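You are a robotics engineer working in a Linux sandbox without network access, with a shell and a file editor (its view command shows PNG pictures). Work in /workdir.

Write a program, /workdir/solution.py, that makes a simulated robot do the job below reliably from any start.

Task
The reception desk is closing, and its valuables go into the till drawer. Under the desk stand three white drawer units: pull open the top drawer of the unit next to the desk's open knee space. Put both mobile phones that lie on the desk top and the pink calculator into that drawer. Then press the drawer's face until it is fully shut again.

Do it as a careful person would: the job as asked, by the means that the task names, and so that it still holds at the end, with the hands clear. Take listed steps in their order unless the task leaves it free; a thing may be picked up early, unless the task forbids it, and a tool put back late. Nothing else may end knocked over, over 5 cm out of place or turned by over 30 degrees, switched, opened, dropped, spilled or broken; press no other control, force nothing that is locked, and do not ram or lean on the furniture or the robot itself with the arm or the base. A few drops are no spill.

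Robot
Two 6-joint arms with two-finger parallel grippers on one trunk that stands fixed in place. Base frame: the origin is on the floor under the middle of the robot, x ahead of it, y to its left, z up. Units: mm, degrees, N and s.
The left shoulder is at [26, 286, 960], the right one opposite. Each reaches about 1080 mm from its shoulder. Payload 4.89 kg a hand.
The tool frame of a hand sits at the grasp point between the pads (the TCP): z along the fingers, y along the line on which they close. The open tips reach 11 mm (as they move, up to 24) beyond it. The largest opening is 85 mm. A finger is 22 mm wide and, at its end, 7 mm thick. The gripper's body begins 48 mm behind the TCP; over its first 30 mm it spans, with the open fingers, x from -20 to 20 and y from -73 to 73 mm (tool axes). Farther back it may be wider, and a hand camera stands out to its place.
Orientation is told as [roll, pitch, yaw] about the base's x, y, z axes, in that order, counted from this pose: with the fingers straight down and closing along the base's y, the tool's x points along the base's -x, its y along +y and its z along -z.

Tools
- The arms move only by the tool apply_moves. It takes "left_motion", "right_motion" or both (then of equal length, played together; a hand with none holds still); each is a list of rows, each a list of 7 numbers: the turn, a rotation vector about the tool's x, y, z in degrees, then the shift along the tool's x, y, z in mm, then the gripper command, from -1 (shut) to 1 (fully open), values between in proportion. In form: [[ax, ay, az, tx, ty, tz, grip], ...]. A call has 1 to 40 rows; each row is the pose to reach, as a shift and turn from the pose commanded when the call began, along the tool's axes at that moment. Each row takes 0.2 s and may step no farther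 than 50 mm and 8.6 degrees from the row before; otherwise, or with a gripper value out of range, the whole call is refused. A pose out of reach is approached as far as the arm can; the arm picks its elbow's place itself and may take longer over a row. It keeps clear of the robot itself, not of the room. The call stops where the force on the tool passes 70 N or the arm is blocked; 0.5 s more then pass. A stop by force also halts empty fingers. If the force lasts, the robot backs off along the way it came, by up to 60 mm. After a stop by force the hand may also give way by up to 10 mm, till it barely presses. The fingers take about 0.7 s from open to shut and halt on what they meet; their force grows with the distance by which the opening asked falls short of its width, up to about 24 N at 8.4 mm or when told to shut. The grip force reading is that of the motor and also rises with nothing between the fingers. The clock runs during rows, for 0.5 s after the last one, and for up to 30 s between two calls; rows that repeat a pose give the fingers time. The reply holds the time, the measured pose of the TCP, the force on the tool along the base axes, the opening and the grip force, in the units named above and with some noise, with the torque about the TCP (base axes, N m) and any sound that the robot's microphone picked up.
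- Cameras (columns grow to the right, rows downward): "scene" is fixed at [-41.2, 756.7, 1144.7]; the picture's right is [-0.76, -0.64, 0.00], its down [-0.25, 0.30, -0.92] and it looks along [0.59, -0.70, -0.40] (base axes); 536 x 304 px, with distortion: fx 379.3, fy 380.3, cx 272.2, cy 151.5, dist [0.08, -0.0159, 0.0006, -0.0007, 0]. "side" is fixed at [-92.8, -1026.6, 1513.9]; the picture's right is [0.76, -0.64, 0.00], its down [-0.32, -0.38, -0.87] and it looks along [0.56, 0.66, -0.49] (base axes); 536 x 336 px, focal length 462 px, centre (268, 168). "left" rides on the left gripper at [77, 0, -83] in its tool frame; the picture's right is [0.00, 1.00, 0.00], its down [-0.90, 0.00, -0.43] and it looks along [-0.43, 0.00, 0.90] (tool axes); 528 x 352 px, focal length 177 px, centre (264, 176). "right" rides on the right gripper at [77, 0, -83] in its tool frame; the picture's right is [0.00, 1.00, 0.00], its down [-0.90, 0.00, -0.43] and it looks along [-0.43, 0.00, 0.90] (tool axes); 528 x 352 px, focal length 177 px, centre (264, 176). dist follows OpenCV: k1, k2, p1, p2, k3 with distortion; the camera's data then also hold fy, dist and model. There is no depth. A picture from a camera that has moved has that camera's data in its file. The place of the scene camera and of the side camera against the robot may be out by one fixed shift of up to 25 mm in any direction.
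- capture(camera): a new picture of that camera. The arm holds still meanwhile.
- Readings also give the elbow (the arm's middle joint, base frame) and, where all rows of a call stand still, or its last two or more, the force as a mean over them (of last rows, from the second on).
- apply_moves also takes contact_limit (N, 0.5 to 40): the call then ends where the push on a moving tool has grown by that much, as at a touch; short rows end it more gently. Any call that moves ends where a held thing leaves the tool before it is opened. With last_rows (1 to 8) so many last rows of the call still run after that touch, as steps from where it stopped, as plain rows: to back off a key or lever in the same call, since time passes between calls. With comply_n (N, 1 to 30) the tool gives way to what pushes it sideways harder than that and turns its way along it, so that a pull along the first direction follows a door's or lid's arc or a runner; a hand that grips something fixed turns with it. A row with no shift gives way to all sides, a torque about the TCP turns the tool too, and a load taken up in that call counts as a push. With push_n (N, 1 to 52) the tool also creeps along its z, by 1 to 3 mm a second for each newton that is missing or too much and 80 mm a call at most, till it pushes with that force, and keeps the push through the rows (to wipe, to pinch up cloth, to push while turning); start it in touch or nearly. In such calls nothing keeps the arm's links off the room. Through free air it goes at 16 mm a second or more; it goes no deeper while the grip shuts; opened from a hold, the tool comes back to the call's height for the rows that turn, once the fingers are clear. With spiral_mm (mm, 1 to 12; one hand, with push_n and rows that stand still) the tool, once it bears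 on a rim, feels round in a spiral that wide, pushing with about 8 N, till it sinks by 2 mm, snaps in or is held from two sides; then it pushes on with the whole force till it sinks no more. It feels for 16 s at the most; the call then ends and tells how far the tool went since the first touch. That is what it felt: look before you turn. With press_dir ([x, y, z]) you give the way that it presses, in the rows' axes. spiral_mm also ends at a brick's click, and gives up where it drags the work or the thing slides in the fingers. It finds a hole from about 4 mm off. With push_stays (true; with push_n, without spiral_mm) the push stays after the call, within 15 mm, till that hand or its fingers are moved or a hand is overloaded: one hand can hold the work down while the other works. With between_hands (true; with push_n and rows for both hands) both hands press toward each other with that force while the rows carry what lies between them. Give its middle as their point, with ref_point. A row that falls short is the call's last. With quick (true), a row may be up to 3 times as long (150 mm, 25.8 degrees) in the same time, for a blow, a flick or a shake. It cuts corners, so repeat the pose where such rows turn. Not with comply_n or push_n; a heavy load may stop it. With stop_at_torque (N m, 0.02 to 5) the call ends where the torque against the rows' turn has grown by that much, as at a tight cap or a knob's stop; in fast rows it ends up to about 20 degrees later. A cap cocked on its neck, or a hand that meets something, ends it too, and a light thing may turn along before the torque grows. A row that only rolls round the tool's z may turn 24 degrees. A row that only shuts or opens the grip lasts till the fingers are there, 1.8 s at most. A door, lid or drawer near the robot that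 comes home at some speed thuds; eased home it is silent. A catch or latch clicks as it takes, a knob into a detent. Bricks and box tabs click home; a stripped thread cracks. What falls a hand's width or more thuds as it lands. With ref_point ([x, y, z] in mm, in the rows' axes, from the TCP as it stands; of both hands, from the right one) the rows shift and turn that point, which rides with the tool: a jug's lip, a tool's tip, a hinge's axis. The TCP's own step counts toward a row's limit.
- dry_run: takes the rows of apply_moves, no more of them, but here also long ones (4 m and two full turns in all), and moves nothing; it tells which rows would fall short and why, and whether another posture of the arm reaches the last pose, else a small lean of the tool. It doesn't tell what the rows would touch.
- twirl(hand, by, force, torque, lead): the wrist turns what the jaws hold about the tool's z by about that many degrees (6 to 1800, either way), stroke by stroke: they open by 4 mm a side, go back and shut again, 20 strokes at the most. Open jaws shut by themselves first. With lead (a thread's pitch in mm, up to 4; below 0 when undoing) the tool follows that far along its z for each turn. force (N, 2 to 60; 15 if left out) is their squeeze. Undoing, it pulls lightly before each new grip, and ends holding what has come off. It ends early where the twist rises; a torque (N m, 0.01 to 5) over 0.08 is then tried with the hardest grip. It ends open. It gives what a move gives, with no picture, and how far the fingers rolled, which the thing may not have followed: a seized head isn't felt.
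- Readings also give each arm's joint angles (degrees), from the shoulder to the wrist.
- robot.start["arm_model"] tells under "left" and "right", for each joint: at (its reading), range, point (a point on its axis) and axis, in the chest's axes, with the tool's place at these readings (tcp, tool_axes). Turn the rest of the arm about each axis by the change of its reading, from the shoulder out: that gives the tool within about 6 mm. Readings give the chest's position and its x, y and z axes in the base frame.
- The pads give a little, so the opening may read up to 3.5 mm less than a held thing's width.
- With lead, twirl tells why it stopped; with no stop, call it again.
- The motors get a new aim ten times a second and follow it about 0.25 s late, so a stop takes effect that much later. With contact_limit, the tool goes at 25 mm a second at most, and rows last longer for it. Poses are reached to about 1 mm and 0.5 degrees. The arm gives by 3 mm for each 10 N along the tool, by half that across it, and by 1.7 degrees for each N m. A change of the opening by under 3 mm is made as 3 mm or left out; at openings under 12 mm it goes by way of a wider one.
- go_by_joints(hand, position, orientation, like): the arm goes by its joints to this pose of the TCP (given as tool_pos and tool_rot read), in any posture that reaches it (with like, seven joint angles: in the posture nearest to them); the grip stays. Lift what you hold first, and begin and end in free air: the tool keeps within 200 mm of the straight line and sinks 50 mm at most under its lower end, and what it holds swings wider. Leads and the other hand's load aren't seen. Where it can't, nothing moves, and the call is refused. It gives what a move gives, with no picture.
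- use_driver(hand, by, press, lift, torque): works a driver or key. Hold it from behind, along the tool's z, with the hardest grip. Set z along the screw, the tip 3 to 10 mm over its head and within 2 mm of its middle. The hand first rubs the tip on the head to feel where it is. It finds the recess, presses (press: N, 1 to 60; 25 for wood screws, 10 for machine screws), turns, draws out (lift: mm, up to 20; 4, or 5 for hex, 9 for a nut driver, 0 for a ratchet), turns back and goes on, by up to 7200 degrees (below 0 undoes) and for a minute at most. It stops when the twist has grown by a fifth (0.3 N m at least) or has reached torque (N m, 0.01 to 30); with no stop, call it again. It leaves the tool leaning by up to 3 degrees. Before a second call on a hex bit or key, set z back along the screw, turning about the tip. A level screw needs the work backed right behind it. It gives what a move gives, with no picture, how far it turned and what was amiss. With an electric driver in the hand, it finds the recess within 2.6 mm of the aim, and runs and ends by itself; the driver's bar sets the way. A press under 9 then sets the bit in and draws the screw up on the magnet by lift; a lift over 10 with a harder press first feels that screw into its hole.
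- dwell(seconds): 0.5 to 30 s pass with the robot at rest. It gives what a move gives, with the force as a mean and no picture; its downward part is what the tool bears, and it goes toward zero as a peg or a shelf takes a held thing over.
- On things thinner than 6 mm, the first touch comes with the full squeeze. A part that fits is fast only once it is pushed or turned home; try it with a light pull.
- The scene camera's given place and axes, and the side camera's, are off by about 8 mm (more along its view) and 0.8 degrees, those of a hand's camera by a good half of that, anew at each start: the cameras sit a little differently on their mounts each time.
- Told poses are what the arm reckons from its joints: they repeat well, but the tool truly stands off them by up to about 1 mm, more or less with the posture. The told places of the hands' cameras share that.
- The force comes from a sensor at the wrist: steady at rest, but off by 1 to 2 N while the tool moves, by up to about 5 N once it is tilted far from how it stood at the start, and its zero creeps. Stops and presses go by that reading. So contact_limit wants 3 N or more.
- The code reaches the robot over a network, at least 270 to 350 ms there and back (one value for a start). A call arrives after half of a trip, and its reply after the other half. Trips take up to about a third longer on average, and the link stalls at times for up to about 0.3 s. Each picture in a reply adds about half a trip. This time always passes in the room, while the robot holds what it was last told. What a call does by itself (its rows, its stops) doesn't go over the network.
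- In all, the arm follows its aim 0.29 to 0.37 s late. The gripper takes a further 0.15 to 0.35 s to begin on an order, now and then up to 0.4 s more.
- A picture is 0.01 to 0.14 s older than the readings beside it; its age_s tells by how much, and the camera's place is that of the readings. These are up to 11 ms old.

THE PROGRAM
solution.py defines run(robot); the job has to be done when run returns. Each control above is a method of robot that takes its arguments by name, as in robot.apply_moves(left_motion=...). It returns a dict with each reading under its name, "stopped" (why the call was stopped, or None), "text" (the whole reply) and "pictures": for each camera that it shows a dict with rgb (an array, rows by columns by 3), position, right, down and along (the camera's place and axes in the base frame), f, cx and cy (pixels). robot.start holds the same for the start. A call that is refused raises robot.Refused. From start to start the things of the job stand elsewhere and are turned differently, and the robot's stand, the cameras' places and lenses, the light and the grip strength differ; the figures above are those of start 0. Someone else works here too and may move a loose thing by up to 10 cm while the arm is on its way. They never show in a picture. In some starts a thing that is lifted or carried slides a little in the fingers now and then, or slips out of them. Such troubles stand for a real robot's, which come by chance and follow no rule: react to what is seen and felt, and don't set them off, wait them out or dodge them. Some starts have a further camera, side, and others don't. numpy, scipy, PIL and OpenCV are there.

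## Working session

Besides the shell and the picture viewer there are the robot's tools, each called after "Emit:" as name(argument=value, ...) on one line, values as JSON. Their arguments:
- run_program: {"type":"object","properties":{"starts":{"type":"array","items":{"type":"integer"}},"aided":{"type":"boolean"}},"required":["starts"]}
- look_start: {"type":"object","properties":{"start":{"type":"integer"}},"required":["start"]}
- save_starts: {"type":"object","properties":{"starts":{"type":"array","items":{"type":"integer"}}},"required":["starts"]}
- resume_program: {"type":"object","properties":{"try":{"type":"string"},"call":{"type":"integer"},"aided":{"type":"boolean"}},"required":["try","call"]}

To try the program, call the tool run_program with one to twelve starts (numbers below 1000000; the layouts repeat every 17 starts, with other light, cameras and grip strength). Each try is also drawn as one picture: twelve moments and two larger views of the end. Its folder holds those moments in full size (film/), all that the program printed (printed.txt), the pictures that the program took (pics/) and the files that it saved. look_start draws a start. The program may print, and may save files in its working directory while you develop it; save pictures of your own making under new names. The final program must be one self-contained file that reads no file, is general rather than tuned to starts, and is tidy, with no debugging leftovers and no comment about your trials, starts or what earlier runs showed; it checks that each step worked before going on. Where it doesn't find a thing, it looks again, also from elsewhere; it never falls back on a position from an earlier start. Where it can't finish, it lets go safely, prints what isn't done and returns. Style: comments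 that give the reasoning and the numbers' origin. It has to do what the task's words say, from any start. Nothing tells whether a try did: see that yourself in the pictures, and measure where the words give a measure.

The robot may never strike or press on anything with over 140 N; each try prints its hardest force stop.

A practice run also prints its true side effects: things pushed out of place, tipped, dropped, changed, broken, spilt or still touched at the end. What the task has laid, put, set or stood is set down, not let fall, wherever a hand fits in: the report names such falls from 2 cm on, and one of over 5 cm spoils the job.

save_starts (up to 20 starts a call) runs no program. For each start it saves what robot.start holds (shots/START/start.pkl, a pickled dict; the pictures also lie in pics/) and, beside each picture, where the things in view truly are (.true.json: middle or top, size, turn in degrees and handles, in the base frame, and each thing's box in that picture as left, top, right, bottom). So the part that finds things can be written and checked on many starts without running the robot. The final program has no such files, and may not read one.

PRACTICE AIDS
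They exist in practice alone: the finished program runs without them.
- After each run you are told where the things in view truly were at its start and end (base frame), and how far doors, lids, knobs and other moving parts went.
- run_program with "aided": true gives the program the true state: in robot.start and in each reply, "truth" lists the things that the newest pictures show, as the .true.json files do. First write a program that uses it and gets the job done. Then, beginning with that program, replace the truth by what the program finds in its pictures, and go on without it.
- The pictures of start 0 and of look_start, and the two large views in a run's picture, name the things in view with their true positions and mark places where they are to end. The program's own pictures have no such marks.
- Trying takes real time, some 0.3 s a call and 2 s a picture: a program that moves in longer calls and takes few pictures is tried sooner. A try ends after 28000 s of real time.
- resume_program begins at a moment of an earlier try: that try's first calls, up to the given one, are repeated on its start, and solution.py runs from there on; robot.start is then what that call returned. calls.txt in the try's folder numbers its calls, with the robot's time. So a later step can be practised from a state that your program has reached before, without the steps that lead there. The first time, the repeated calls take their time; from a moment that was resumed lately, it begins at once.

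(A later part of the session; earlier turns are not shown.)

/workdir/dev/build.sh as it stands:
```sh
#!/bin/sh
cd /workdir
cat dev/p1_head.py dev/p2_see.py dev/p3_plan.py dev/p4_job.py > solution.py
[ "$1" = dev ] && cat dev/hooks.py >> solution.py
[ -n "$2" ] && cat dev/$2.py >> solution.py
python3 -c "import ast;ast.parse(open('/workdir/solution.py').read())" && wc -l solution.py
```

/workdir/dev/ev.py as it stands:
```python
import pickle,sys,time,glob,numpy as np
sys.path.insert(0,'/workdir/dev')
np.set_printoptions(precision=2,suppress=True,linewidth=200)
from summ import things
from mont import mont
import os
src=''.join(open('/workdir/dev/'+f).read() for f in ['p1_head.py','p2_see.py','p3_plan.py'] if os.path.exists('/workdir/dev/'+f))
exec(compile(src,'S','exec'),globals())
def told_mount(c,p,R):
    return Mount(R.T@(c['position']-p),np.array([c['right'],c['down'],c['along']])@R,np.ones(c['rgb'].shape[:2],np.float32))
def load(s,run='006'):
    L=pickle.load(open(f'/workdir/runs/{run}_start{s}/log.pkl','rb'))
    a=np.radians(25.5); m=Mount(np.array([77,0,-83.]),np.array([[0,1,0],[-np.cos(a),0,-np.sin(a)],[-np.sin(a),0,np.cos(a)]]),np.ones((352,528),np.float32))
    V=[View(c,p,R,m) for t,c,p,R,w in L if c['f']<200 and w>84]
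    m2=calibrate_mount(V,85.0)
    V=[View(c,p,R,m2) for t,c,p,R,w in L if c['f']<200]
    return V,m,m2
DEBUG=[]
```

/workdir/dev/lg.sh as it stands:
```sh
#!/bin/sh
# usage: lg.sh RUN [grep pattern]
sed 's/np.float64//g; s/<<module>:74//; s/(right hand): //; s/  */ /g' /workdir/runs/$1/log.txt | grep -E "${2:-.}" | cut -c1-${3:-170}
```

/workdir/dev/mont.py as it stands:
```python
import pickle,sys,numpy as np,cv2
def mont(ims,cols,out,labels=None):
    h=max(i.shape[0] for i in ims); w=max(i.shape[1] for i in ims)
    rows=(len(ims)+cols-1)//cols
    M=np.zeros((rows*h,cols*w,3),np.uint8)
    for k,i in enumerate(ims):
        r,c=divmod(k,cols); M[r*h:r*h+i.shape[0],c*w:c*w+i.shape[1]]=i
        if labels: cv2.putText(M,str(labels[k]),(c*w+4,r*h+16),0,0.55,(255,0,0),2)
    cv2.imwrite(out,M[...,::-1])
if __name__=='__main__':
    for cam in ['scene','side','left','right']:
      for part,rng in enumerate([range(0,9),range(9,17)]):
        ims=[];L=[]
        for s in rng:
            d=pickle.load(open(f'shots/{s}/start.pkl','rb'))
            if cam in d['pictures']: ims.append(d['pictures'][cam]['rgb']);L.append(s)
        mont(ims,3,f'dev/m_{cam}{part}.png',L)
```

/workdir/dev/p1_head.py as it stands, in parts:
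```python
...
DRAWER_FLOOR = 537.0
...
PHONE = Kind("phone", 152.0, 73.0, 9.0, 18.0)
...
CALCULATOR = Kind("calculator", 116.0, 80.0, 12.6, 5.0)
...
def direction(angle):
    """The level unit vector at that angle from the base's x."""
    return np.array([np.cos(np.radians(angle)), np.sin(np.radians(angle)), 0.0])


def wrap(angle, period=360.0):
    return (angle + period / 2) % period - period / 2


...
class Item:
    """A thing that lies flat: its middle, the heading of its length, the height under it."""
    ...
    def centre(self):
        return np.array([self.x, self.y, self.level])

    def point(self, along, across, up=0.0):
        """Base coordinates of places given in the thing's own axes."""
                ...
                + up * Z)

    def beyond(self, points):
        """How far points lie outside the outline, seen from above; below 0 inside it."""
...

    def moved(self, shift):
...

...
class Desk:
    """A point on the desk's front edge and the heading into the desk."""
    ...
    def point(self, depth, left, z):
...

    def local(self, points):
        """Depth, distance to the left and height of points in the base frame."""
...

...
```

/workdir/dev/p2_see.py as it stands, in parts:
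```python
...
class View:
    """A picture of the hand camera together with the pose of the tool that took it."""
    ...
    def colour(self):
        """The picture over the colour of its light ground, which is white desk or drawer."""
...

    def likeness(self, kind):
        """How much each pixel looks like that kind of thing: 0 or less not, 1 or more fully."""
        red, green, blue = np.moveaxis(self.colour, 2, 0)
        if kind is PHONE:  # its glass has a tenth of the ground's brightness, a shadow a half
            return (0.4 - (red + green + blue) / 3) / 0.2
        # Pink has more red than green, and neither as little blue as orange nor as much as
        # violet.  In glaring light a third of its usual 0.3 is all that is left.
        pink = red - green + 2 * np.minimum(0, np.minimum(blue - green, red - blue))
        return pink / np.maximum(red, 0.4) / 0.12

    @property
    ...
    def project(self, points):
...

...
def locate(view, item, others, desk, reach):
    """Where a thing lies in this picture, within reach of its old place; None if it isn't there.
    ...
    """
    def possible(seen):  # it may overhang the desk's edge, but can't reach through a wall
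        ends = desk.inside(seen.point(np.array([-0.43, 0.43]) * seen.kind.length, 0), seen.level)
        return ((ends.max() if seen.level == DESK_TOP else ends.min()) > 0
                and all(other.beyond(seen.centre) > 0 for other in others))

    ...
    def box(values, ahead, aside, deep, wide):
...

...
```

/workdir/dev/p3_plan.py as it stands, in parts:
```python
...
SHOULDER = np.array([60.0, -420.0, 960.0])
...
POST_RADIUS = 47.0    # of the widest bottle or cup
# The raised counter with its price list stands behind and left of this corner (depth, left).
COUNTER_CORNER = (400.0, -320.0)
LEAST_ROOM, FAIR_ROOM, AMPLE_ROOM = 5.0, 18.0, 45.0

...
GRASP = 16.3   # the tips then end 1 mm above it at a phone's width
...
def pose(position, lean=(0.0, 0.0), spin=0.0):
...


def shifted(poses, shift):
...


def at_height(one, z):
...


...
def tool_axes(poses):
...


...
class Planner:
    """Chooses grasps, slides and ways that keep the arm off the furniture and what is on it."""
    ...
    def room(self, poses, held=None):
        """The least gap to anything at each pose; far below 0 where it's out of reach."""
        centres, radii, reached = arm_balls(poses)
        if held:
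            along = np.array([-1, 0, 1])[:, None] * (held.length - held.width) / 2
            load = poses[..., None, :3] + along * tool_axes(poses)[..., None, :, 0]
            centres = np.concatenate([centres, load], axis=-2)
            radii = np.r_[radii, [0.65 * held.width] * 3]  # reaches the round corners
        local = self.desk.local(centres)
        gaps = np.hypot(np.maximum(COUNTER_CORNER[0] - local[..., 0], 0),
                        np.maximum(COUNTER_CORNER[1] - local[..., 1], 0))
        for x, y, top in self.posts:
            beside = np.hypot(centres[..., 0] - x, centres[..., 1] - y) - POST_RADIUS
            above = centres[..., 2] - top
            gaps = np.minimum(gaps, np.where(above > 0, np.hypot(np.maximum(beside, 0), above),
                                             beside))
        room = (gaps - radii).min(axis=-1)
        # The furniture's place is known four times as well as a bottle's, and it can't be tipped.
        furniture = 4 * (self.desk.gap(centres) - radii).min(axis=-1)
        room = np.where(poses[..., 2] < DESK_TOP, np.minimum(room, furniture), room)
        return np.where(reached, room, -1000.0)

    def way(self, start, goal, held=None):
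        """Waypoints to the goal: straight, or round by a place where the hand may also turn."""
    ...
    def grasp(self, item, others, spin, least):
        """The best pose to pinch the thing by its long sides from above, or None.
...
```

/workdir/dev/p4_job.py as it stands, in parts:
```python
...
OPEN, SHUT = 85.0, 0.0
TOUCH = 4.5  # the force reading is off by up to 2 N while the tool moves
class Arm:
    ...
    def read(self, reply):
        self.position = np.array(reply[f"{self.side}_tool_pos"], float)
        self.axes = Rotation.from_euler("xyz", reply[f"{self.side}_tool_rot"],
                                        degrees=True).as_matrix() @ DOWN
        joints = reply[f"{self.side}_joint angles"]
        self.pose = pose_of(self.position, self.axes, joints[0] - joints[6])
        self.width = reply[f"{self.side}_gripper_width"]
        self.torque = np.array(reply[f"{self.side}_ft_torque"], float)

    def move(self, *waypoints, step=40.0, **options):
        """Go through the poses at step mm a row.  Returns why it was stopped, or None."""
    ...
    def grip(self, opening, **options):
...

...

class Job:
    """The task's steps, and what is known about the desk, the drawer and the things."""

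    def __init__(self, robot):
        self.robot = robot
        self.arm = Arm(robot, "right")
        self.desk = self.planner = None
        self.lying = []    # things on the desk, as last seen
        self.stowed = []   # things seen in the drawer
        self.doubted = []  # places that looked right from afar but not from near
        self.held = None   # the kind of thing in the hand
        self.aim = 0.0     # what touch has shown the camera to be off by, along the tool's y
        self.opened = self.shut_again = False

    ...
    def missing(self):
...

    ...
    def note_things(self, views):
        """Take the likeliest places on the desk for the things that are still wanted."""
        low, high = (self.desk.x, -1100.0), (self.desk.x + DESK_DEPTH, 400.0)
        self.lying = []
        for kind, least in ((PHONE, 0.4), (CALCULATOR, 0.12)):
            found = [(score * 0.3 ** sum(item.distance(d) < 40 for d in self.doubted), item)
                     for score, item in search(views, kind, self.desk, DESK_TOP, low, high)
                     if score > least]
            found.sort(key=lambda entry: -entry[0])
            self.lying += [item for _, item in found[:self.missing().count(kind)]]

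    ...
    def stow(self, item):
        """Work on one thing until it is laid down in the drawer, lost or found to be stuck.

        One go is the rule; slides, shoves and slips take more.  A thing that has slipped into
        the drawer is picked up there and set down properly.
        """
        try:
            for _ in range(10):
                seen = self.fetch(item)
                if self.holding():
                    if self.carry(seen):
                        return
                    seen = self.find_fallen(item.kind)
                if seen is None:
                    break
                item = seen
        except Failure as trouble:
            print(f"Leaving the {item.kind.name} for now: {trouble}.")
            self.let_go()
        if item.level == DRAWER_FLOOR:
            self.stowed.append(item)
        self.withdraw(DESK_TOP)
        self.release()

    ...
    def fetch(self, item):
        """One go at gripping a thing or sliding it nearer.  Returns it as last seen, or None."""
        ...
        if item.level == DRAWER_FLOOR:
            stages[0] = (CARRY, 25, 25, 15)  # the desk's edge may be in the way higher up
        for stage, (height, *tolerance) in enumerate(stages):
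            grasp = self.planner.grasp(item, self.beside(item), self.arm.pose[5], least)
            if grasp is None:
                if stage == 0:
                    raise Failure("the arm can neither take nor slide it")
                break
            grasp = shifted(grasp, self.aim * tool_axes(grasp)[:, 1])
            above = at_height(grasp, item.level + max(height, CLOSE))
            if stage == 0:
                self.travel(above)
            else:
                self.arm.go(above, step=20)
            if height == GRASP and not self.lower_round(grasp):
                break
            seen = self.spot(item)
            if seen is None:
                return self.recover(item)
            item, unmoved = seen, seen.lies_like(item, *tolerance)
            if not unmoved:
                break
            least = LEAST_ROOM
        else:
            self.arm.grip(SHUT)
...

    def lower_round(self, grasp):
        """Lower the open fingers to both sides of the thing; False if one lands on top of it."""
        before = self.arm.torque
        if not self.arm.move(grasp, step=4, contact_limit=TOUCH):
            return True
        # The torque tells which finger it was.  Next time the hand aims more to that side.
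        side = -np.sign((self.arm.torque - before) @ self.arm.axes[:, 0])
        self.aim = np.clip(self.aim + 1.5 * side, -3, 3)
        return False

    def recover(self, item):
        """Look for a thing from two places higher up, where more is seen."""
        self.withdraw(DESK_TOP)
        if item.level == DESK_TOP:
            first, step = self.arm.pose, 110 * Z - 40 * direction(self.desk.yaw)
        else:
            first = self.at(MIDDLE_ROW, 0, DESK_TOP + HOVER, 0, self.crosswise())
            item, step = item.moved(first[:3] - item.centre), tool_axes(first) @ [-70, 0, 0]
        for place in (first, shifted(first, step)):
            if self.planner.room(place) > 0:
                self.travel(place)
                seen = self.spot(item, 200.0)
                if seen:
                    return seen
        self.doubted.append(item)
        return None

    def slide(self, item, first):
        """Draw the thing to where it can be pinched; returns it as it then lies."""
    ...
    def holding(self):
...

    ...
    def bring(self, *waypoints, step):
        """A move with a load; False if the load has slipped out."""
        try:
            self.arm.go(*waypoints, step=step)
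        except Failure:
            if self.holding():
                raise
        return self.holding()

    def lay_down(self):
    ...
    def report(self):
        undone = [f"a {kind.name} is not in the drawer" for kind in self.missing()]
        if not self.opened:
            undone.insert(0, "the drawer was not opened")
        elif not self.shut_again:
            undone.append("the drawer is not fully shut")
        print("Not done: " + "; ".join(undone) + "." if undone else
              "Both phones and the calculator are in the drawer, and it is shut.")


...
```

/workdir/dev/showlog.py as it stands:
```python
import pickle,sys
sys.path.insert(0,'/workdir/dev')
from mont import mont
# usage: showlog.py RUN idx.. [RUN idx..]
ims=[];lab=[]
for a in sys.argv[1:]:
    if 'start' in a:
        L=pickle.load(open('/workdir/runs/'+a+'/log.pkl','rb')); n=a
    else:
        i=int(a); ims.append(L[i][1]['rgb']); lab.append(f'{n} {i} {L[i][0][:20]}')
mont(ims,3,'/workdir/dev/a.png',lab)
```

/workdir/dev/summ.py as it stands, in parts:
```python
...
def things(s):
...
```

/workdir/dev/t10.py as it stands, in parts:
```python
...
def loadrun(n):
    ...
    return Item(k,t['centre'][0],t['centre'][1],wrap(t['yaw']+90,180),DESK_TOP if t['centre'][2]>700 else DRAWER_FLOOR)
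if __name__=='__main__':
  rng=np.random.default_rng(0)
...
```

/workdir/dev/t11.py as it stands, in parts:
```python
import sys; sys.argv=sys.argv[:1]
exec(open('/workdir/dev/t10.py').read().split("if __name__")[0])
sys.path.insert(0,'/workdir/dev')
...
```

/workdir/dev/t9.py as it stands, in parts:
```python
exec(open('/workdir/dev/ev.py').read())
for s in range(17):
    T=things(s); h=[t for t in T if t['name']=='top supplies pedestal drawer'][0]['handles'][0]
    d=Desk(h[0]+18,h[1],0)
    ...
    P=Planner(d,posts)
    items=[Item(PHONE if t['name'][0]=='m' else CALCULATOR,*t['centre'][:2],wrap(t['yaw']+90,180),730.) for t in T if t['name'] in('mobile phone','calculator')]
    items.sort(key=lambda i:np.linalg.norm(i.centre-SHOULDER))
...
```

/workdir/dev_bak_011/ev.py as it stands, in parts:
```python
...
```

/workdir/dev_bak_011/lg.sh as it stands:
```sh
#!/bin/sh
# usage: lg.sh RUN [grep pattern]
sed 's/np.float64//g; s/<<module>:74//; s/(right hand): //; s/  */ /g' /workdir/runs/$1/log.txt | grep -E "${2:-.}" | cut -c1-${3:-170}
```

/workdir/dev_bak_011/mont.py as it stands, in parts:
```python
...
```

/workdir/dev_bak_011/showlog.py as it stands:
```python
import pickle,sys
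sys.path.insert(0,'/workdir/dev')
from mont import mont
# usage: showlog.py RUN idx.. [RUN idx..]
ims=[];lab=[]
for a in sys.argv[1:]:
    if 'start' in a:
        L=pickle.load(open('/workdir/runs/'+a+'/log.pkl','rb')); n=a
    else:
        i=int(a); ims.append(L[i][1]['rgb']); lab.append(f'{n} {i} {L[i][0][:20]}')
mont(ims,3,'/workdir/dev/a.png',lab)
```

```bash
cd /workdir && for s in 27 28 29; do echo "== $s"; dev/lg.sh 014_start$s "FORCED|left the tool|lay_down.*contact|locate.*(None|L537)|push_n" 250 | sed -E 's/\{.*\}//; s/ F\[.*\] w/ w/; s/stopped in row [0-9]* the force.*//; s/the commanded.*measured one//' | cut -c1-125; done
```

```text
== 27
FORCED DROP -5.605030371282368 -88.24243765830224
 locate None
 locate None
 locate None
 locate None
t156.0 bring:1174<bring:1315 n5 p[ 839.1 -231.5 779.9 0.2 0.3 78.7] w62.4 stopped in row 5 the held thing left the tool; 
t180.3 bring:1174<bring:1315 n25 p[554.7 226.6 763.9 0.1 -0.1 89.9] w1.6 stopped in row 19 the held thing left the tool;  hea
 locate None
 locate None
 locate phon(558.7,224.8,88.5,L537) err al2.1 ac2.8 y0.5
 locate phon(556.0,230.9,88.2,L537) err al-3.9 ac-0.1 y0.2
 locate phon(556.2,235.1,88.1,L537) err al-8.1 ac-0.0 y0.1
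 locate phon(556.2,235.1,88.1,L537) err al-8.1 ac-0.0 y0.1
 locate phon(556.2,235.1,88.1,L537) err al-8.1 ac-0.0 y0.1
 locate phon(555.8,229.8,88.1,L537) err al-2.8 ac-0.3 y0.1
 locate phon(555.8,229.8,88.1,L537) err al-2.8 ac-0.3 y0.1
 locate phon(555.8,229.8,88.1,L537) err al-2.8 ac-0.3 y0.1
 locate phon(555.8,229.8,88.1,L537) err al-2.8 ac-0.3 y0.1
 locate phon(556.1,230.4,88.2,L537) err al-3.4 ac-0.0 y0.2
 locate phon(556.1,230.4,88.2,L537) err al-3.4 ac-0.0 y0.2
 locate phon(556.1,230.4,88.2,L537) err al-3.4 ac-0.0 y0.2
 locate phon(556.1,230.4,88.2,L537) err al-3.4 ac-0.0 y0.2
 locate phon(556.1,230.4,88.2,L537) err al-3.4 ac-0.0 y0.2
 locate phon(556.1,230.4,88.2,L537) err al-3.4 ac-0.0 y0.2
 locate phon(556.5,230.6,88.2,L537) err al-3.6 ac0.4 y0.2
 locate phon(556.5,230.6,88.2,L537) err al-3.6 ac0.4 y0.2
t308.5 slide:1133<fetch:1053 n5  p[ 925.3 -419.6 766.7 4.5 -8.9 -64.2] w0.0 
t334.4 bring:1174<bring:1312 n23 p[754.9 -64.5 780.1 0.1 -0.1 70.9] w44.9 stopped in row 13 the held thing left the tool; 
t367.6 lay_down:1200<carry:1162 n15  p[457. 141.5 553.6 -0.1 0.1 89.7] w80.0 
 locate calc(457.6,142.5,89.7,L537) err al2.5 ac0.6 y-0.3
== 28
FORCED DROP -80.45171568162216 5.4412071551918615
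 locate None
 locate None
 locate phon(576.0,222.9,-72.9,L537) err al1.4 ac0.6 y0.1
 locate phon(575.3,224.2,-72.9,L537) err al-0.0 ac0.4 y0.1
 locate phon(575.4,223.8,-73.0,L537) err al0.3 ac0.3 y0.0
 locate phon(575.4,224.2,-72.8,L537) err al-0.1 ac0.4 y0.2
t158.6 lay_down:1200<carry:1162 n15  p[456.7 298.2 553.1 -0.2 0. 89.8] w72.8 
 locate phon(456.9,298.1,89.6,L537) err al-0.9 ac0.1 y-0.4
t182.9 slide:1133<fetch:1053 n5  p[ 991.6 -461.8 771.2 6.7 -7.2 -48.6] w0.0 
FORCED DROP -56.83147618682673 5.959743554180406
 locate None
 locate None
 locate calc(599.7,216.5,79.4,L537) err al-0.4 ac-0.7 y-0.6
 locate calc(598.8,217.1,78.9,L537) err al0.1 ac0.2 y-1.1
t245.3 slide:1133<fetch:1053 n5  p[560.5 280.6 577.7 9.9 -1.7 -10.4] w0.0 
 locate calc(581.1,241.4,79.0,L537) err al0.2 ac0.9 y-1.0
 locate calc(581.9,241.6,80.0,L537) err al0.6 ac0.3 y0.0
 locate calc(581.7,242.3,80.0,L537) err al1.2 ac0.5 y0.0
 locate calc(582.1,242.7,80.1,L537) err al1.7 ac0.2 y0.1
t275.1 lay_down:1200<carry:1162 n15  p[456.6 148.2 553.3 0.1 -0.2 90.3] w79.9 
 locate calc(456.7,147.4,-90.0,L537) err al0.4 ac0.3 y0.0
t309.1 slide:1133<fetch:1053 n5  p[ 902.7 -310.7 764.3 6. -8.5 -55.1] w0.0 
FORCED DROP -86.02576928821685 -20.804474341105077
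 locate None
 locate None
 locate phon(564.0,211.3,77.7,L537) err al0.8 ac2.2 y-0.3
 locate phon(565.5,210.5,77.6,L537) err al0.4 ac0.6 y-0.4
 locate phon(565.5,210.4,77.6,L537) err al0.3 ac0.6 y-0.4
 locate phon(565.7,210.5,77.7,L537) err al0.4 ac0.4 y-0.3
t375.2 lay_down:1200<carry:1162 n16  p[553.5 211.2 553.8 0. 0.1 -90.1] w72.8 
 locate phon(553.1,211.5,-90.0,L537) err al-1.5 ac0.1 y0.0
== 29
FORCED DROP -38.91631171966918 3.351378187851026
 locate None
 locate None
 locate None
 locate None
t158.1 slide:1133<fetch:1053 n11  p[ 913.3 -416. 769.3 7.3 7. 44.9] w0.0 
t182.6 bring:1174<bring:1315 n29 p[ 757. -158.8 779.2 0.3 -0. 100.5] w28.4 stopped in row 11 the held thing left the tool; 
t214.8 lay_down:1200<carry:1162 n15  p[456.7 48.3 563.2 0. 0.1 89.9] w79.9 
 locate calc(456.8,47.9,89.9,L537) err al0.1 ac-0.2 y-0.1
t241.3 slide:1133<fetch:1053 n15  p[ 900.4 -488.3 764.4 9.8 -4. -22.6] w0.0 
FORCED DROP -87.37167908677242 -55.801113271171616
 locate None
 locate None
 locate phon(564.1,75.6,-75.0,L537) err al-1.8 ac-0.4 y0.0
 locate phon(564.0,73.7,-75.0,L537) err al0.0 ac-1.0 y-0.0
 locate phon(564.4,73.7,-75.1,L537) err al0.1 ac-0.6 y-0.1
 locate phon(563.9,73.4,-75.0,L537) err al0.3 ac-1.2 y-0.0
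t306.8 lay_down:1200<carry:1162 n15  p[458.6 201.1 561.1 0.5 -0.1 -90.4] w73.2 
 locate phon(457.3,194.0,89.1,L537) err al7.0 ac0.4 y-0.9
```

```bash
cd /workdir; for s in 27 29; do dev/lg.sh 014_start$s . 200 | grep -A22 FORCED | head -24 | grep -E 'PIC|search'; done; python3 dev/showlog.py 014_start27 13 14 15 16 014_start29 13 14 15 16 17
```

```text
 PIC 13 []
 search [(0.11, 773, 268, 60), (0.11, 677, 277, -20)]
 PIC 14 []
 search [(0.17, 758, 280, 75)]
 PIC 15 []
 search [(0.17, 603, 222, 25), (0.14, 639, 81, 10), (0.08, 705, 270, 25)]
 PIC 16 []
 search [(0.21, 603, 222, 25), (0.09, 636, 93, 20)]
 PIC 13 [('mobi', 1051.0, -550.0, 734.0, -5, 0), ('mobi', 497.0, 194.0, 542.0, 72, 180), ('calc', 1029.0, -421.0, 738.0, -61, 0)]
 search [(0.33, 776, 175, 50), (0.11, 683, 178, -25)]
 PIC 14 [('mobi', 1051.0, -550.0, 734.0, -5, 0), ('mobi', 497.0, 194.0, 542.0, 72, 180), ('calc', 1029.0, -421.0, 738.0, -61, 0)]
 search [(0.17, 764, 205, 80), (0.13, 737, 94, 70), (0.09, 674, 151, -5)]
 PIC 15 [('mobi', 1051.0, -550.0, 734.0, -5, 0), ('mobi', 497.0, 194.0, 542.0, 72, 180), ('calc', 1029.0, -421.0, 738.0, -61, 0)]
 search []
 PIC 16 [('mobi', 1051.0, -550.0, 734.0, -5, 0), ('mobi', 497.0, 194.0, 542.0, 72, 180), ('calc', 1029.0, -421.0, 738.0, -61, 0)]
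 search []
```

View /workdir/dev/a.png

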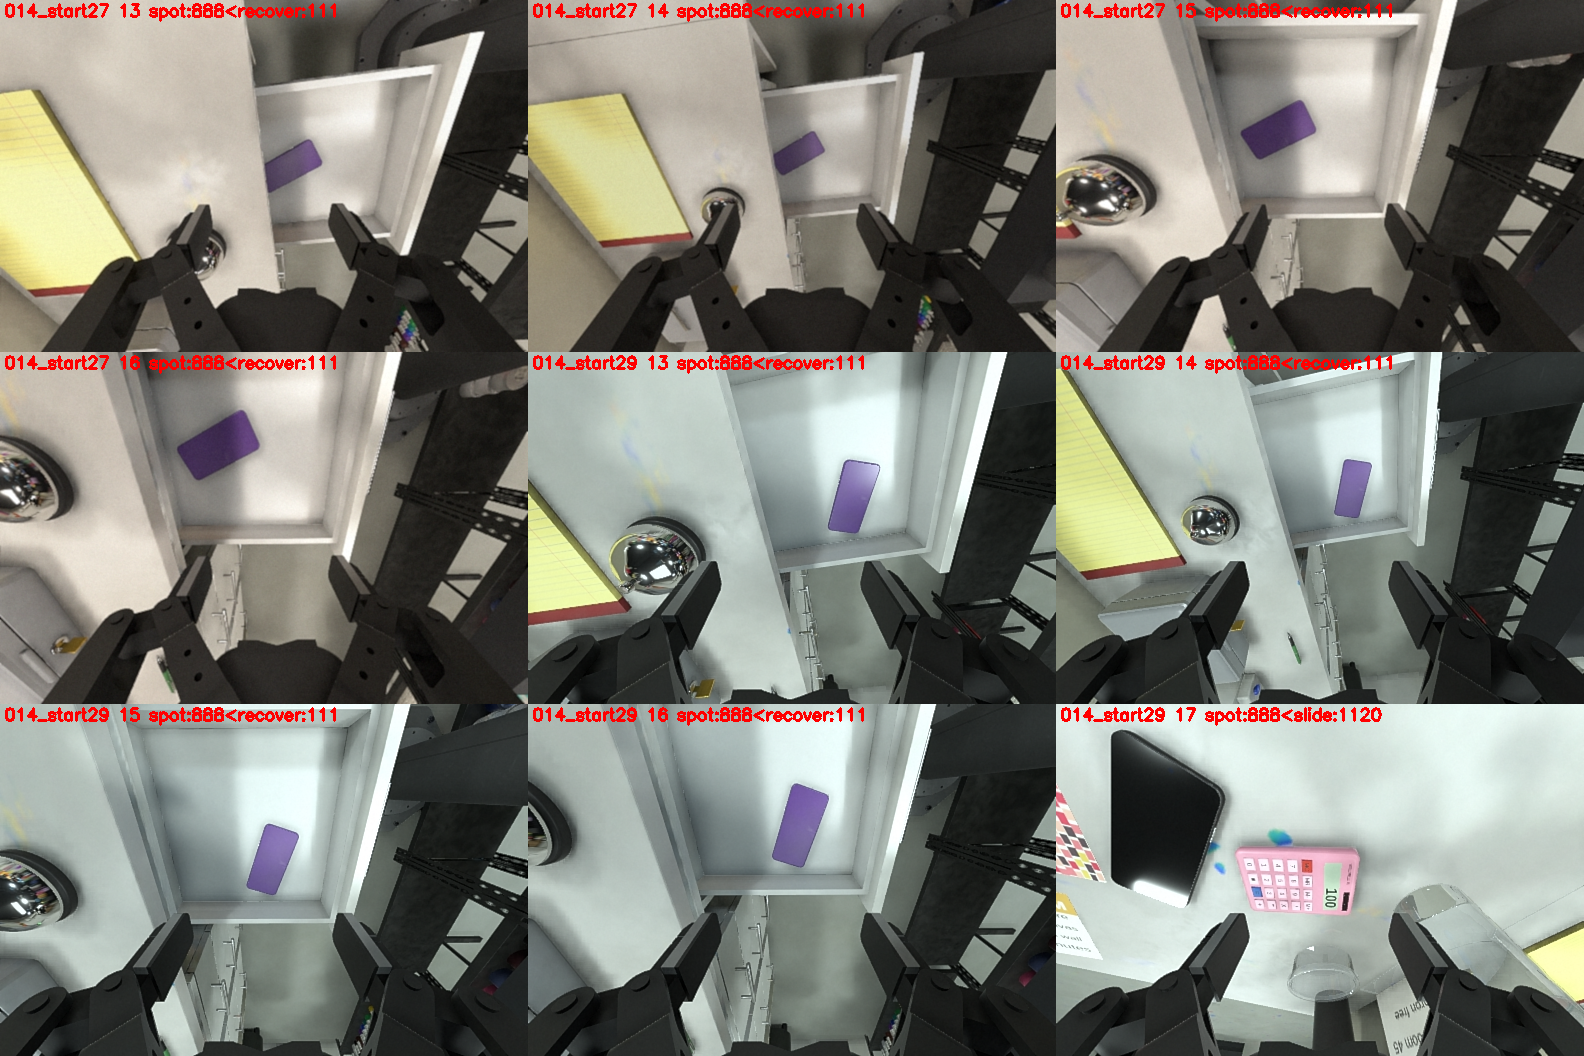

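```bash
cd /workdir && dev/lg.sh 014_start27 "lower_round" 150 | sed -E 's/\{.*\}//; s/<fetch:[0-9]*//' | cut -c1-135; python3 - <<'E'
p='/workdir/dev/p2_see.py'; s=open(p).read()
s=s.replace('''        if kind is PHONE:  # its glass has a tenth of the ground's brightness, a shadow a half
            return (0.4 - (red + green + blue) / 3) / 0.2
''','''        if kind is PHONE:
            # Its glass has a tenth of the ground's brightness, a shadow a half.  One phone has
            # a violet case, which is all that shows when it lies on its face.
            violet = np.minimum(red - green, blue - red)
            return np.maximum((0.4 - (red + green + blue) / 3) / 0.2,
                              np.where(violet > 0.02, (violet - 0.04) / 0.06, -np.inf))
''')
open(p,'w').write(s)
exec(open('/workdir/dev/t10.py').read().split("if __name__")[0])
import sys; sys.path.insert(0,'/workdir/dev'); from mont import mont
ims=[]
for n,ii in (('014_start27',(15,16,12)),('014_start29',(15,16,17)),('010_start0',(12,)),('010_start3',(12,13))):
    L,m,desk=loadrun(n)
    for i in ii:
        e=L[i]; v=View(e[1],e[2],e[3],m)
        ims.append(np.uint8(np.dstack([np.clip(v.likeness(PHONE)*127+64,0,255)]*3)))
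        if i in (15,16):
            r=locate(v,Item(PHONE,*desk.point(-140,0,0)[:2],90,DRAWER_FLOOR),[],desk,200.); print(n,i,r)
            if r: p=np.int32(v.project(r.centre)); print(v.colour[p[1],p[0]])
mont(ims,3,'/workdir/dev/a.png',['']*9)
E
```

```text
t107.0 lower_round:1093 n8  p[ 713.2 -470.9 746.4 0.1 -0. 121.5] F[0.1, 0.2, -0.5] T[-0.03, 0.03, 0.0] w84.8 
t151.0 lower_round:1093 n8  p[ 839.8 -231.5 745.9 0.2 0.3 78.7] F[0.1, 0.4, -0.1] T[-0.06, 0.03, 0.02] w85.2 
t170.3 lower_round:1093 n8  p[ 839.8 -230.5 746.4 0.2 0.3 79.7] F[0.1, 0.1, 0.0] T[0.01, 0.02, 0.03] w85.2 
t202.6 lower_round:1093 n8  p[555.9 235.1 556.5 0.3 0.2 88.3] F[-0.7, -0.6, 0.5] T[0.06, -0.05, 0.01] w85.2 stopped i
t214.1 lower_round:1093 n8  p[557.5 235.5 557. -0.3 0. 88.2] F[0.2, 0.7, 2.1] T[-0.03, -0.12, 0.02] w85.2 stopped in 
t225.6 lower_round:1093 n8  p[559.7 230.2 556.8 -0.2 0. 88.2] F[-0.1, 0.0, -0.6] T[0.01, -0.01, 0.02] w85.2 stopped i
t237.0 lower_round:1093 n8  p[558.9 230.4 556.8 0. 0.3 88.3] F[-1.0, 0.2, 0.3] T[-0.05, -0.1, 0.01] w85.2 stopped in 
t248.6 lower_round:1093 n8  p[559.7 230.9 556.4 0.4 -0. 88. ] F[-0.1, -0.6, -0.6] T[0.11, -0.04, 0.01] w85.2 stopped 
t260.1 lower_round:1093 n8  p[560.1 230.6 556.7 0. 0.3 88. ] F[-1.0, 0.4, 1.5] T[-0.05, -0.1, 0.0] w85.6 stopped in r
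t271.6 lower_round:1093 n8  p[559.9 230.8 556.5 0.4 0.2 88.5] F[-0.6, -0.3, 1.2] T[0.05, -0.05, 0.0] w85.2 stopped in
t282.9 lower_round:1093 n8  p[559.3 230.3 556.4 0.4 -0. 88. ] F[0.3, 0.7, -0.1] T[-0.08, 0.04, 0.01] w85.2 stopped in
t325.7 lower_round:1093 n8  p[ 908.4 -459.6 747.1 -0.3 -0.1 17. ] F[0.4, 0.8, 0.3] T[-0.11, 0.07, 0.02] w85.2 
t350.0 lower_round:1093 n8  p[ 796.6 -167.8 747.3 0. 0. 57.2] F[0.2, 0.8, -0.1] T[-0.1, 0.03, 0.02] w85.2 
014_start27 15 Item(kind=Kind(name='phone', length=152.0, width=73.0, thickness=9.0, rim=18.0), x=np.float64(604.5849605614435), y=np.float64(222.39321351959484), yaw=np.float64(25.477933497374362), level=537.0)
[0.3432836  0.25520834 0.48603353]
014_start27 16 Item(kind=Kind(name='phone', length=152.0, width=73.0, thickness=9.0, rim=18.0), x=np.float64(605.0812867866581), y=np.float64(222.55713207602014), yaw=np.float64(25.409121314593893), level=537.0)
[0.3        0.21989529 0.44134077]
014_start29 15 Item(kind=Kind(name='phone', length=152.0, width=73.0, thickness=9.0, rim=18.0), x=np.float64(498.7484195559467), y=np.float64(190.4775721621036), yaw=np.float64(71.88010214047944), level=537.0)
[0.69101125 0.5631579  0.8972973 ]
014_start29 16 Item(kind=Kind(name='phone', length=152.0, width=73.0, thickness=9.0, rim=18.0), x=np.float64(498.88652583087645), y=np.float64(190.64555931486893), yaw=np.float64(71.62902604337553), level=537.0)
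[0.68786126 0.55135137 0.9       ]
```

View /workdir/dev/a.png

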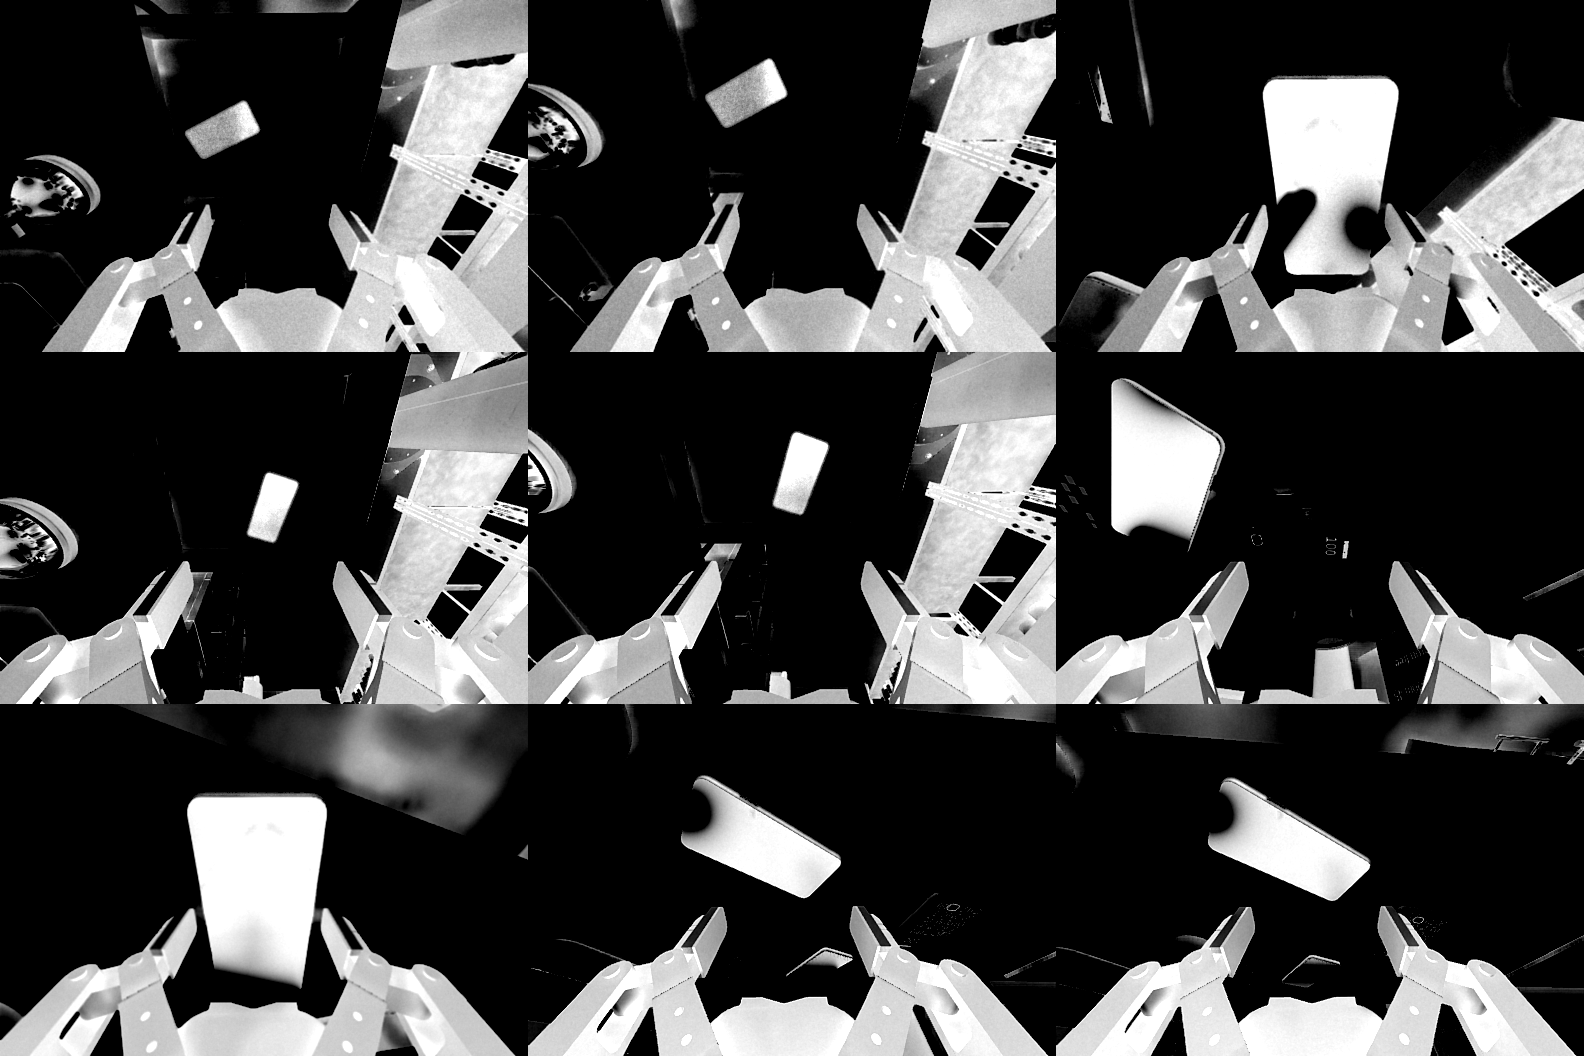

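```bash
cd /workdir && python3 - <<'E'
p='/workdir/dev/p2_see.py'; s=open(p).read()
s=s.replace('''            violet = np.minimum(red - green, blue - red)
            return np.maximum((0.4 - (red + green + blue) / 3) / 0.2,
                              np.where(violet > 0.02, (violet - 0.04) / 0.06, -np.inf))
''','''            violet = np.maximum(np.minimum(red - green, blue - red) - 0.02, 0)
            return (0.4 - (red + green + blue) / 3 + 5 * violet) / 0.2
''')
open(p,'w').write(s)
p='/workdir/dev/p4_job.py'; s=open(p).read()
a=s.index('    def lower_round('); b=s.index('    def recover(')
s=s[:a]+s[b:]
s=s.replace('''            grasp = shifted(grasp, self.aim * tool_axes(grasp)[:, 1])
''','''            grasp = shifted(grasp, AIMS[self.landings % len(AIMS)] * tool_axes(grasp)[:, 1])
''')
s=s.replace('''            if height == GRASP and not self.lower_round(grasp):
                break
''','''            if height == GRASP and self.arm.move(grasp, step=4, contact_limit=TOUCH):
                self.landings += 1
                break
''')
s=s.replace('''        self.aim = 0.0     # what touch has shown the camera to be off by, along the tool's y
''','''        self.landings = 0  # how often a fingertip has come down on the thing instead of beside it
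''')
s=s.replace('''        self.torque = np.array(reply[f"{self.side}_ft_torque"], float)
''','')
s=s.replace('''        try:
            for _ in range(10):
                seen = self.fetch(item)''','''        self.landings = 0
        try:
            for _ in range(10):
                seen = self.fetch(item)''')
s=s.replace('''

class Job:''','''
# If a fingertip lands on a thing, the hand aims aside by these amounts in turn.  The first time
# the thing has more likely been moved than misjudged.
AIMS = (0.0, 0.0, 1.5, -1.5, 3.0, -3.0)


class Job:''')
s=s.replace('''        except Failure:
            if self.holding():
                raise
''','''        except Failure:
            self.arm.grip(SHUT)  # gives emptied fingers the time to show it
            if self.holding():
                raise
''')
s=s.replace('''undone = [f"a {kind.name} is not in the drawer" for kind in self.missing()]''','''undone = [f"a {kind.name} has not been seen in the drawer" for kind in self.missing()]''')
open(p,'w').write(s)
E
python3 dev/t10.py 014_start28 010_start0 | tail -4
for r in runs/01[014]_start*; do n=$(basename $r); echo "$n $(grep -A2 find_posts $r/log.txt | grep search | sed -E 's/np.float64//g; s/, -?[0-9]+\)/)/g; s/ +search//' | tr '\n' ' ' | tr -d ' ' | cut -c1-150) | $(grep 'feel_face.*contact_limit' $r/log.txt | sed -E "s/.*limit': ([0-9.]+).*/\1/" | tr '\n' ' ') $(grep '  feel_face' $r/log.txt | awk '{printf "%.1f ", $2}')"; done
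cat > dev/t13.py <<'E'
# whole-plan feasibility with one thing shoved by up to 100 mm
exec(open('/workdir/dev/ev.py').read())
import collections; C=collections.Counter(); rng=np.random.default_rng(int(sys.argv[1]))
def body(it): a,c=np.mgrid[-1:1:9j,-1:1:5j].reshape(2,-1); return it.point(a*it.kind.length/2,c*it.kind.width/2)
for s in range(17):
  T=things(s); h=[t for t in T if t['name']=='top supplies pedestal drawer'][0]['handles'][0]
  d=Desk(h[0]+18,h[1],0); posts=np.array([d.point(10,-855,900),d.point(288,-838,935),d.point(341,-395,1010)]); P=Planner(d,posts)
  I0=[Item(PHONE if t['name'][0]=='m' else CALCULATOR,*t['centre'][:2],wrap(t['yaw']+90,180),730.) for t in T if t['name'] in('mobile phone','calculator')]
  I0.sort(key=lambda i:np.linalg.norm(i.centre-SHOULDER))
  for k in range(3):
   for rep in range(4):
    while True:
        it=replace(I0[k].moved(direction(rng.uniform(0,360))*rng.uniform(50,100)),yaw=I0[k].yaw+rng.uniform(-20,20)); B=body(it)
        if d.local(B)[:,0].min()>0 and all(o.beyond(B).min()>2 for o in I0[k+1:]) and all(np.hypot(*(B[:,:2]-p[:2]).T).min()>46 for p in posts): break
    O=I0[k+1:]; r=''; here=pose(d.point(-98,0,830),spin=90)
    try:
      for n in range(3):
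        g=P.grasp(it,O,0.,FAIR_ROOM)
        if g is not None: r+='direct'; break
        sl=P.slide(it,O)
        if sl is None:
            g=P.grasp(it,O,0.,LEAST_ROOM); r+='tight' if g is not None else 'STUCK'; break
        a,b=sl; P.way(here,shifted(a,60*Z)); here=shifted(b,60*Z); it=it.moved(b[:3]-a[:3]); r+='slide-'
      if g is not None:
        P.way(here,at_height(g,830)); P.way(at_height(g,780),pose(d.point(45,-150,780),spin=90 if g[5]>0 else -90),it.kind)
    except Failure: r+='-NOWAY'
    C[r]+=1
    if r not in('direct','slide-direct'): print(s,k,r,it.kind.name,d.local(it.centre)[:2].round(),round(it.yaw),it.centre[:2].round())
print(C)
E
python3 dev/t13.py 0
```

```text
014_start28 44 0 phone z 830.0 [ 0.9  2.2 -0.3]
014_start28 44 1 phone z 830.0 [ 0.9  2.2 -0.3]
014_start28 74 median abs [0.84 0.38 0.21 0.32]
010_start0 10 median abs [0.13 0.12 0.28 0.33]
010_start0 [(0.74,833,-226),(0.63,737,-382),(0.16,1271,-124),(0.13,794,257)][(0.56,1028,-367),(0.29,911,353),(0.25,1010,353),(0.18,896,272)] | 4.5 12 4.5  15.4 20.0 19.9 
010_start13 [(0.72,761,-295),(0.55,1112,-343),(0.18,1268,-127),(0.17,758,287)][(0.76,860,-484),(0.3,914,356),(0.29,1067,-559),(0.27,1013,359)] | 4.5 12 4.5  22.8 19.7 19.9 
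010_start14 [(0.68,694,-331),(0.62,1072,-520),(0.21,1216,-229),(0.18,745,152)][(0.86,697,-601),(0.38,1024,-661),(0.33,859,248),(0.3,958,248)] | 4.5 12 4.5  22.4 20.2 20.1 
010_start3 [(0.77,720,-505),(0.69,1032,-454),(0.25,1266,-175),(0.2,747,227)][(0.6,867,-310),(0.31,903,296),(0.26,1002,299),(0.18,1068,-604)] | 4.5 12 4.5  21.2 20.0 19.9 
011_start17 [(0.88,832,-223),(0.72,736,-382),(0.26,754,284),(0.22,1270,-133)][(0.72,1030,-367),(0.32,910,353),(0.31,1009,353),(0.27,1069,-559)] | 4.5 12 4.5  20.6 20.0 19.9 
011_start18 [(0.73,839,-82),(0.6,731,-325),(0.18,788,317),(0.16,1268,-31)][(0.67,1028,-334),(0.28,908,341),(0.26,1007,341),(0.25,1070,-508)] | 4.5 12 4.5  18.9 19.8 19.9 
011_start21 [(0.82,718,-214),(0.69,1030,-337),(0.22,793,314),(0.21,1267,-76)][(0.78,778,-499),(0.3,910,338),(0.27,1009,398),(0.25,1063,-508)] | 4.5 12 4.5  25.4 20.0 20.0 
011_start22 [(0.68,856,-268),(0.65,709,-448),(0.2,1267,-223),(0.14,793,149)][(0.69,889,-592),(0.32,907,248),(0.28,1069,-658),(0.26,1006,251)] | 4.5 12 4.5  19.7 20.0 19.9 
011_start23 [(0.75,710,-265),(0.52,1109,-457),(0.21,1271,-178),(0.19,797,212)][(0.84,716,-544),(0.31,917,305),(0.3,1079,-610),(0.26,1016,305)] | 4.5  17.4 
011_start24 [(0.77,1003,-310),(0.66,763,-403),(0.2,751,278),(0.17,1270,-115)][(0.77,928,-466),(0.32,1075,-562),(0.31,907,350),(0.27,1006,353)] | 4.5 12 4.5  18.2 20.0 20.2 
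011_start25 [(0.8,803,-205),(0.72,755,-448),(0.26,1268,-184),(0.22,752,221)][(0.83,902,-535),(0.34,1067,-613),(0.29,905,293),(0.25,1004,293)] | 4.5 12 4.5  24.8 19.9 19.9 
011_start26 [(0.76,777,-181),(0.74,729,-481),(0.2,1266,-127),(0.17,657,-394)][(0.65,978,-289),(0.32,906,350),(0.31,1065,-559),(0.28,1005,350)] | 4.5 12 4.5  24.7 20.0 19.9 
014_start27 [(0.73,712,-484),(0.69,829,-235),(0.21,1264,-118),(0.16,652,-388)][(0.69,892,-487),(0.27,1063,-559),(0.25,898,338),(0.17,799,-520)] | 4.5 12 4.5  26.4 20.0 20.0 
014_start28 [(0.84,974,-346),(0.77,761,-415),(0.27,752,275),(0.24,1268,-127)][(0.8,902,-475),(0.31,908,344),(0.3,1070,-562),(0.28,1007,344)] | 4.5 12 4.5  22.5 20.1 20.0 
014_start29 [(0.7,808,-382),(0.68,1042,-550),(0.26,1264,-235),(0.18,790,149)][(0.71,1021,-424),(0.34,1063,-658),(0.28,901,179),(0.22,1000,239)] | 4.5 12 4.5  24.2 20.0 20.0 
13 2 STUCK phone [ 533. -569.] 2 [1183. -339.]
Counter({'direct': 137, 'slide-direct': 66, 'STUCK': 1})
```

```bash
cd /workdir && python3 - <<'E'
p='/workdir/dev/p2_see.py'; s=open(p).read()
s=s.replace('''    def possible(seen):  # it may''','''    others = [other for other in others if other.kind is item.kind]  # not to be taken for it

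    def possible(seen):  # it may''')
open(p,'w').write(s)
p='/workdir/dev/p3_plan.py'; s=open(p).read()
s=s.replace('''# The raised counter with its price list stands behind and left of this corner (depth, left).
COUNTER_CORNER = (400.0, -320.0)
''','''# Parts of the desk to keep out of, each behind, left of and below a corner (depth, left, z): the
# raised counter with its price list, and the part above the units with the bell and the cash box.
CROWDED = np.array([[400.0, -320.0, np.inf], [60.0, -30.0, 810.0]])
''')
s=s.replace('''        local = self.desk.local(centres)
        gaps = np.hypot(np.maximum(COUNTER_CORNER[0] - local[..., 0], 0),
                        np.maximum(COUNTER_CORNER[1] - local[..., 1], 0))
''','''        outside = (CROWDED - self.desk.local(centres)[..., None, :]) * [1, 1, -1]
        gaps = np.linalg.norm(np.maximum(outside, 0), axis=-1).min(axis=-1)
''')
open(p,'w').write(s)
p='/workdir/dev/p4_job.py'; s=open(p).read()
s=s.replace("(CALCULATOR, 0.12)):","(CALCULATOR, 0.2)):")
open(p,'w').write(s)
E
python3 dev/t12.py; python3 dev/t13.py 1; dev/build.sh dev drop
```

```text
STUCK 2 phone -135 -42 66
STUCK 2 phone -149 -26 71
Counter({'slide': 74, 'direct': 62, 'STUCK': 2}) 0.5409152507781982
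13 2 STUCK phone [ 525. -497.] 0 [1175. -267.]
13 2 STUCK phone [ 539. -636.] -10 [1189. -406.]
13 2 STUCK phone [ 531. -572.] 26 [1181. -342.]
Counter({'direct': 144, 'slide-direct': 57, 'STUCK': 3})
1317 solution.py
```

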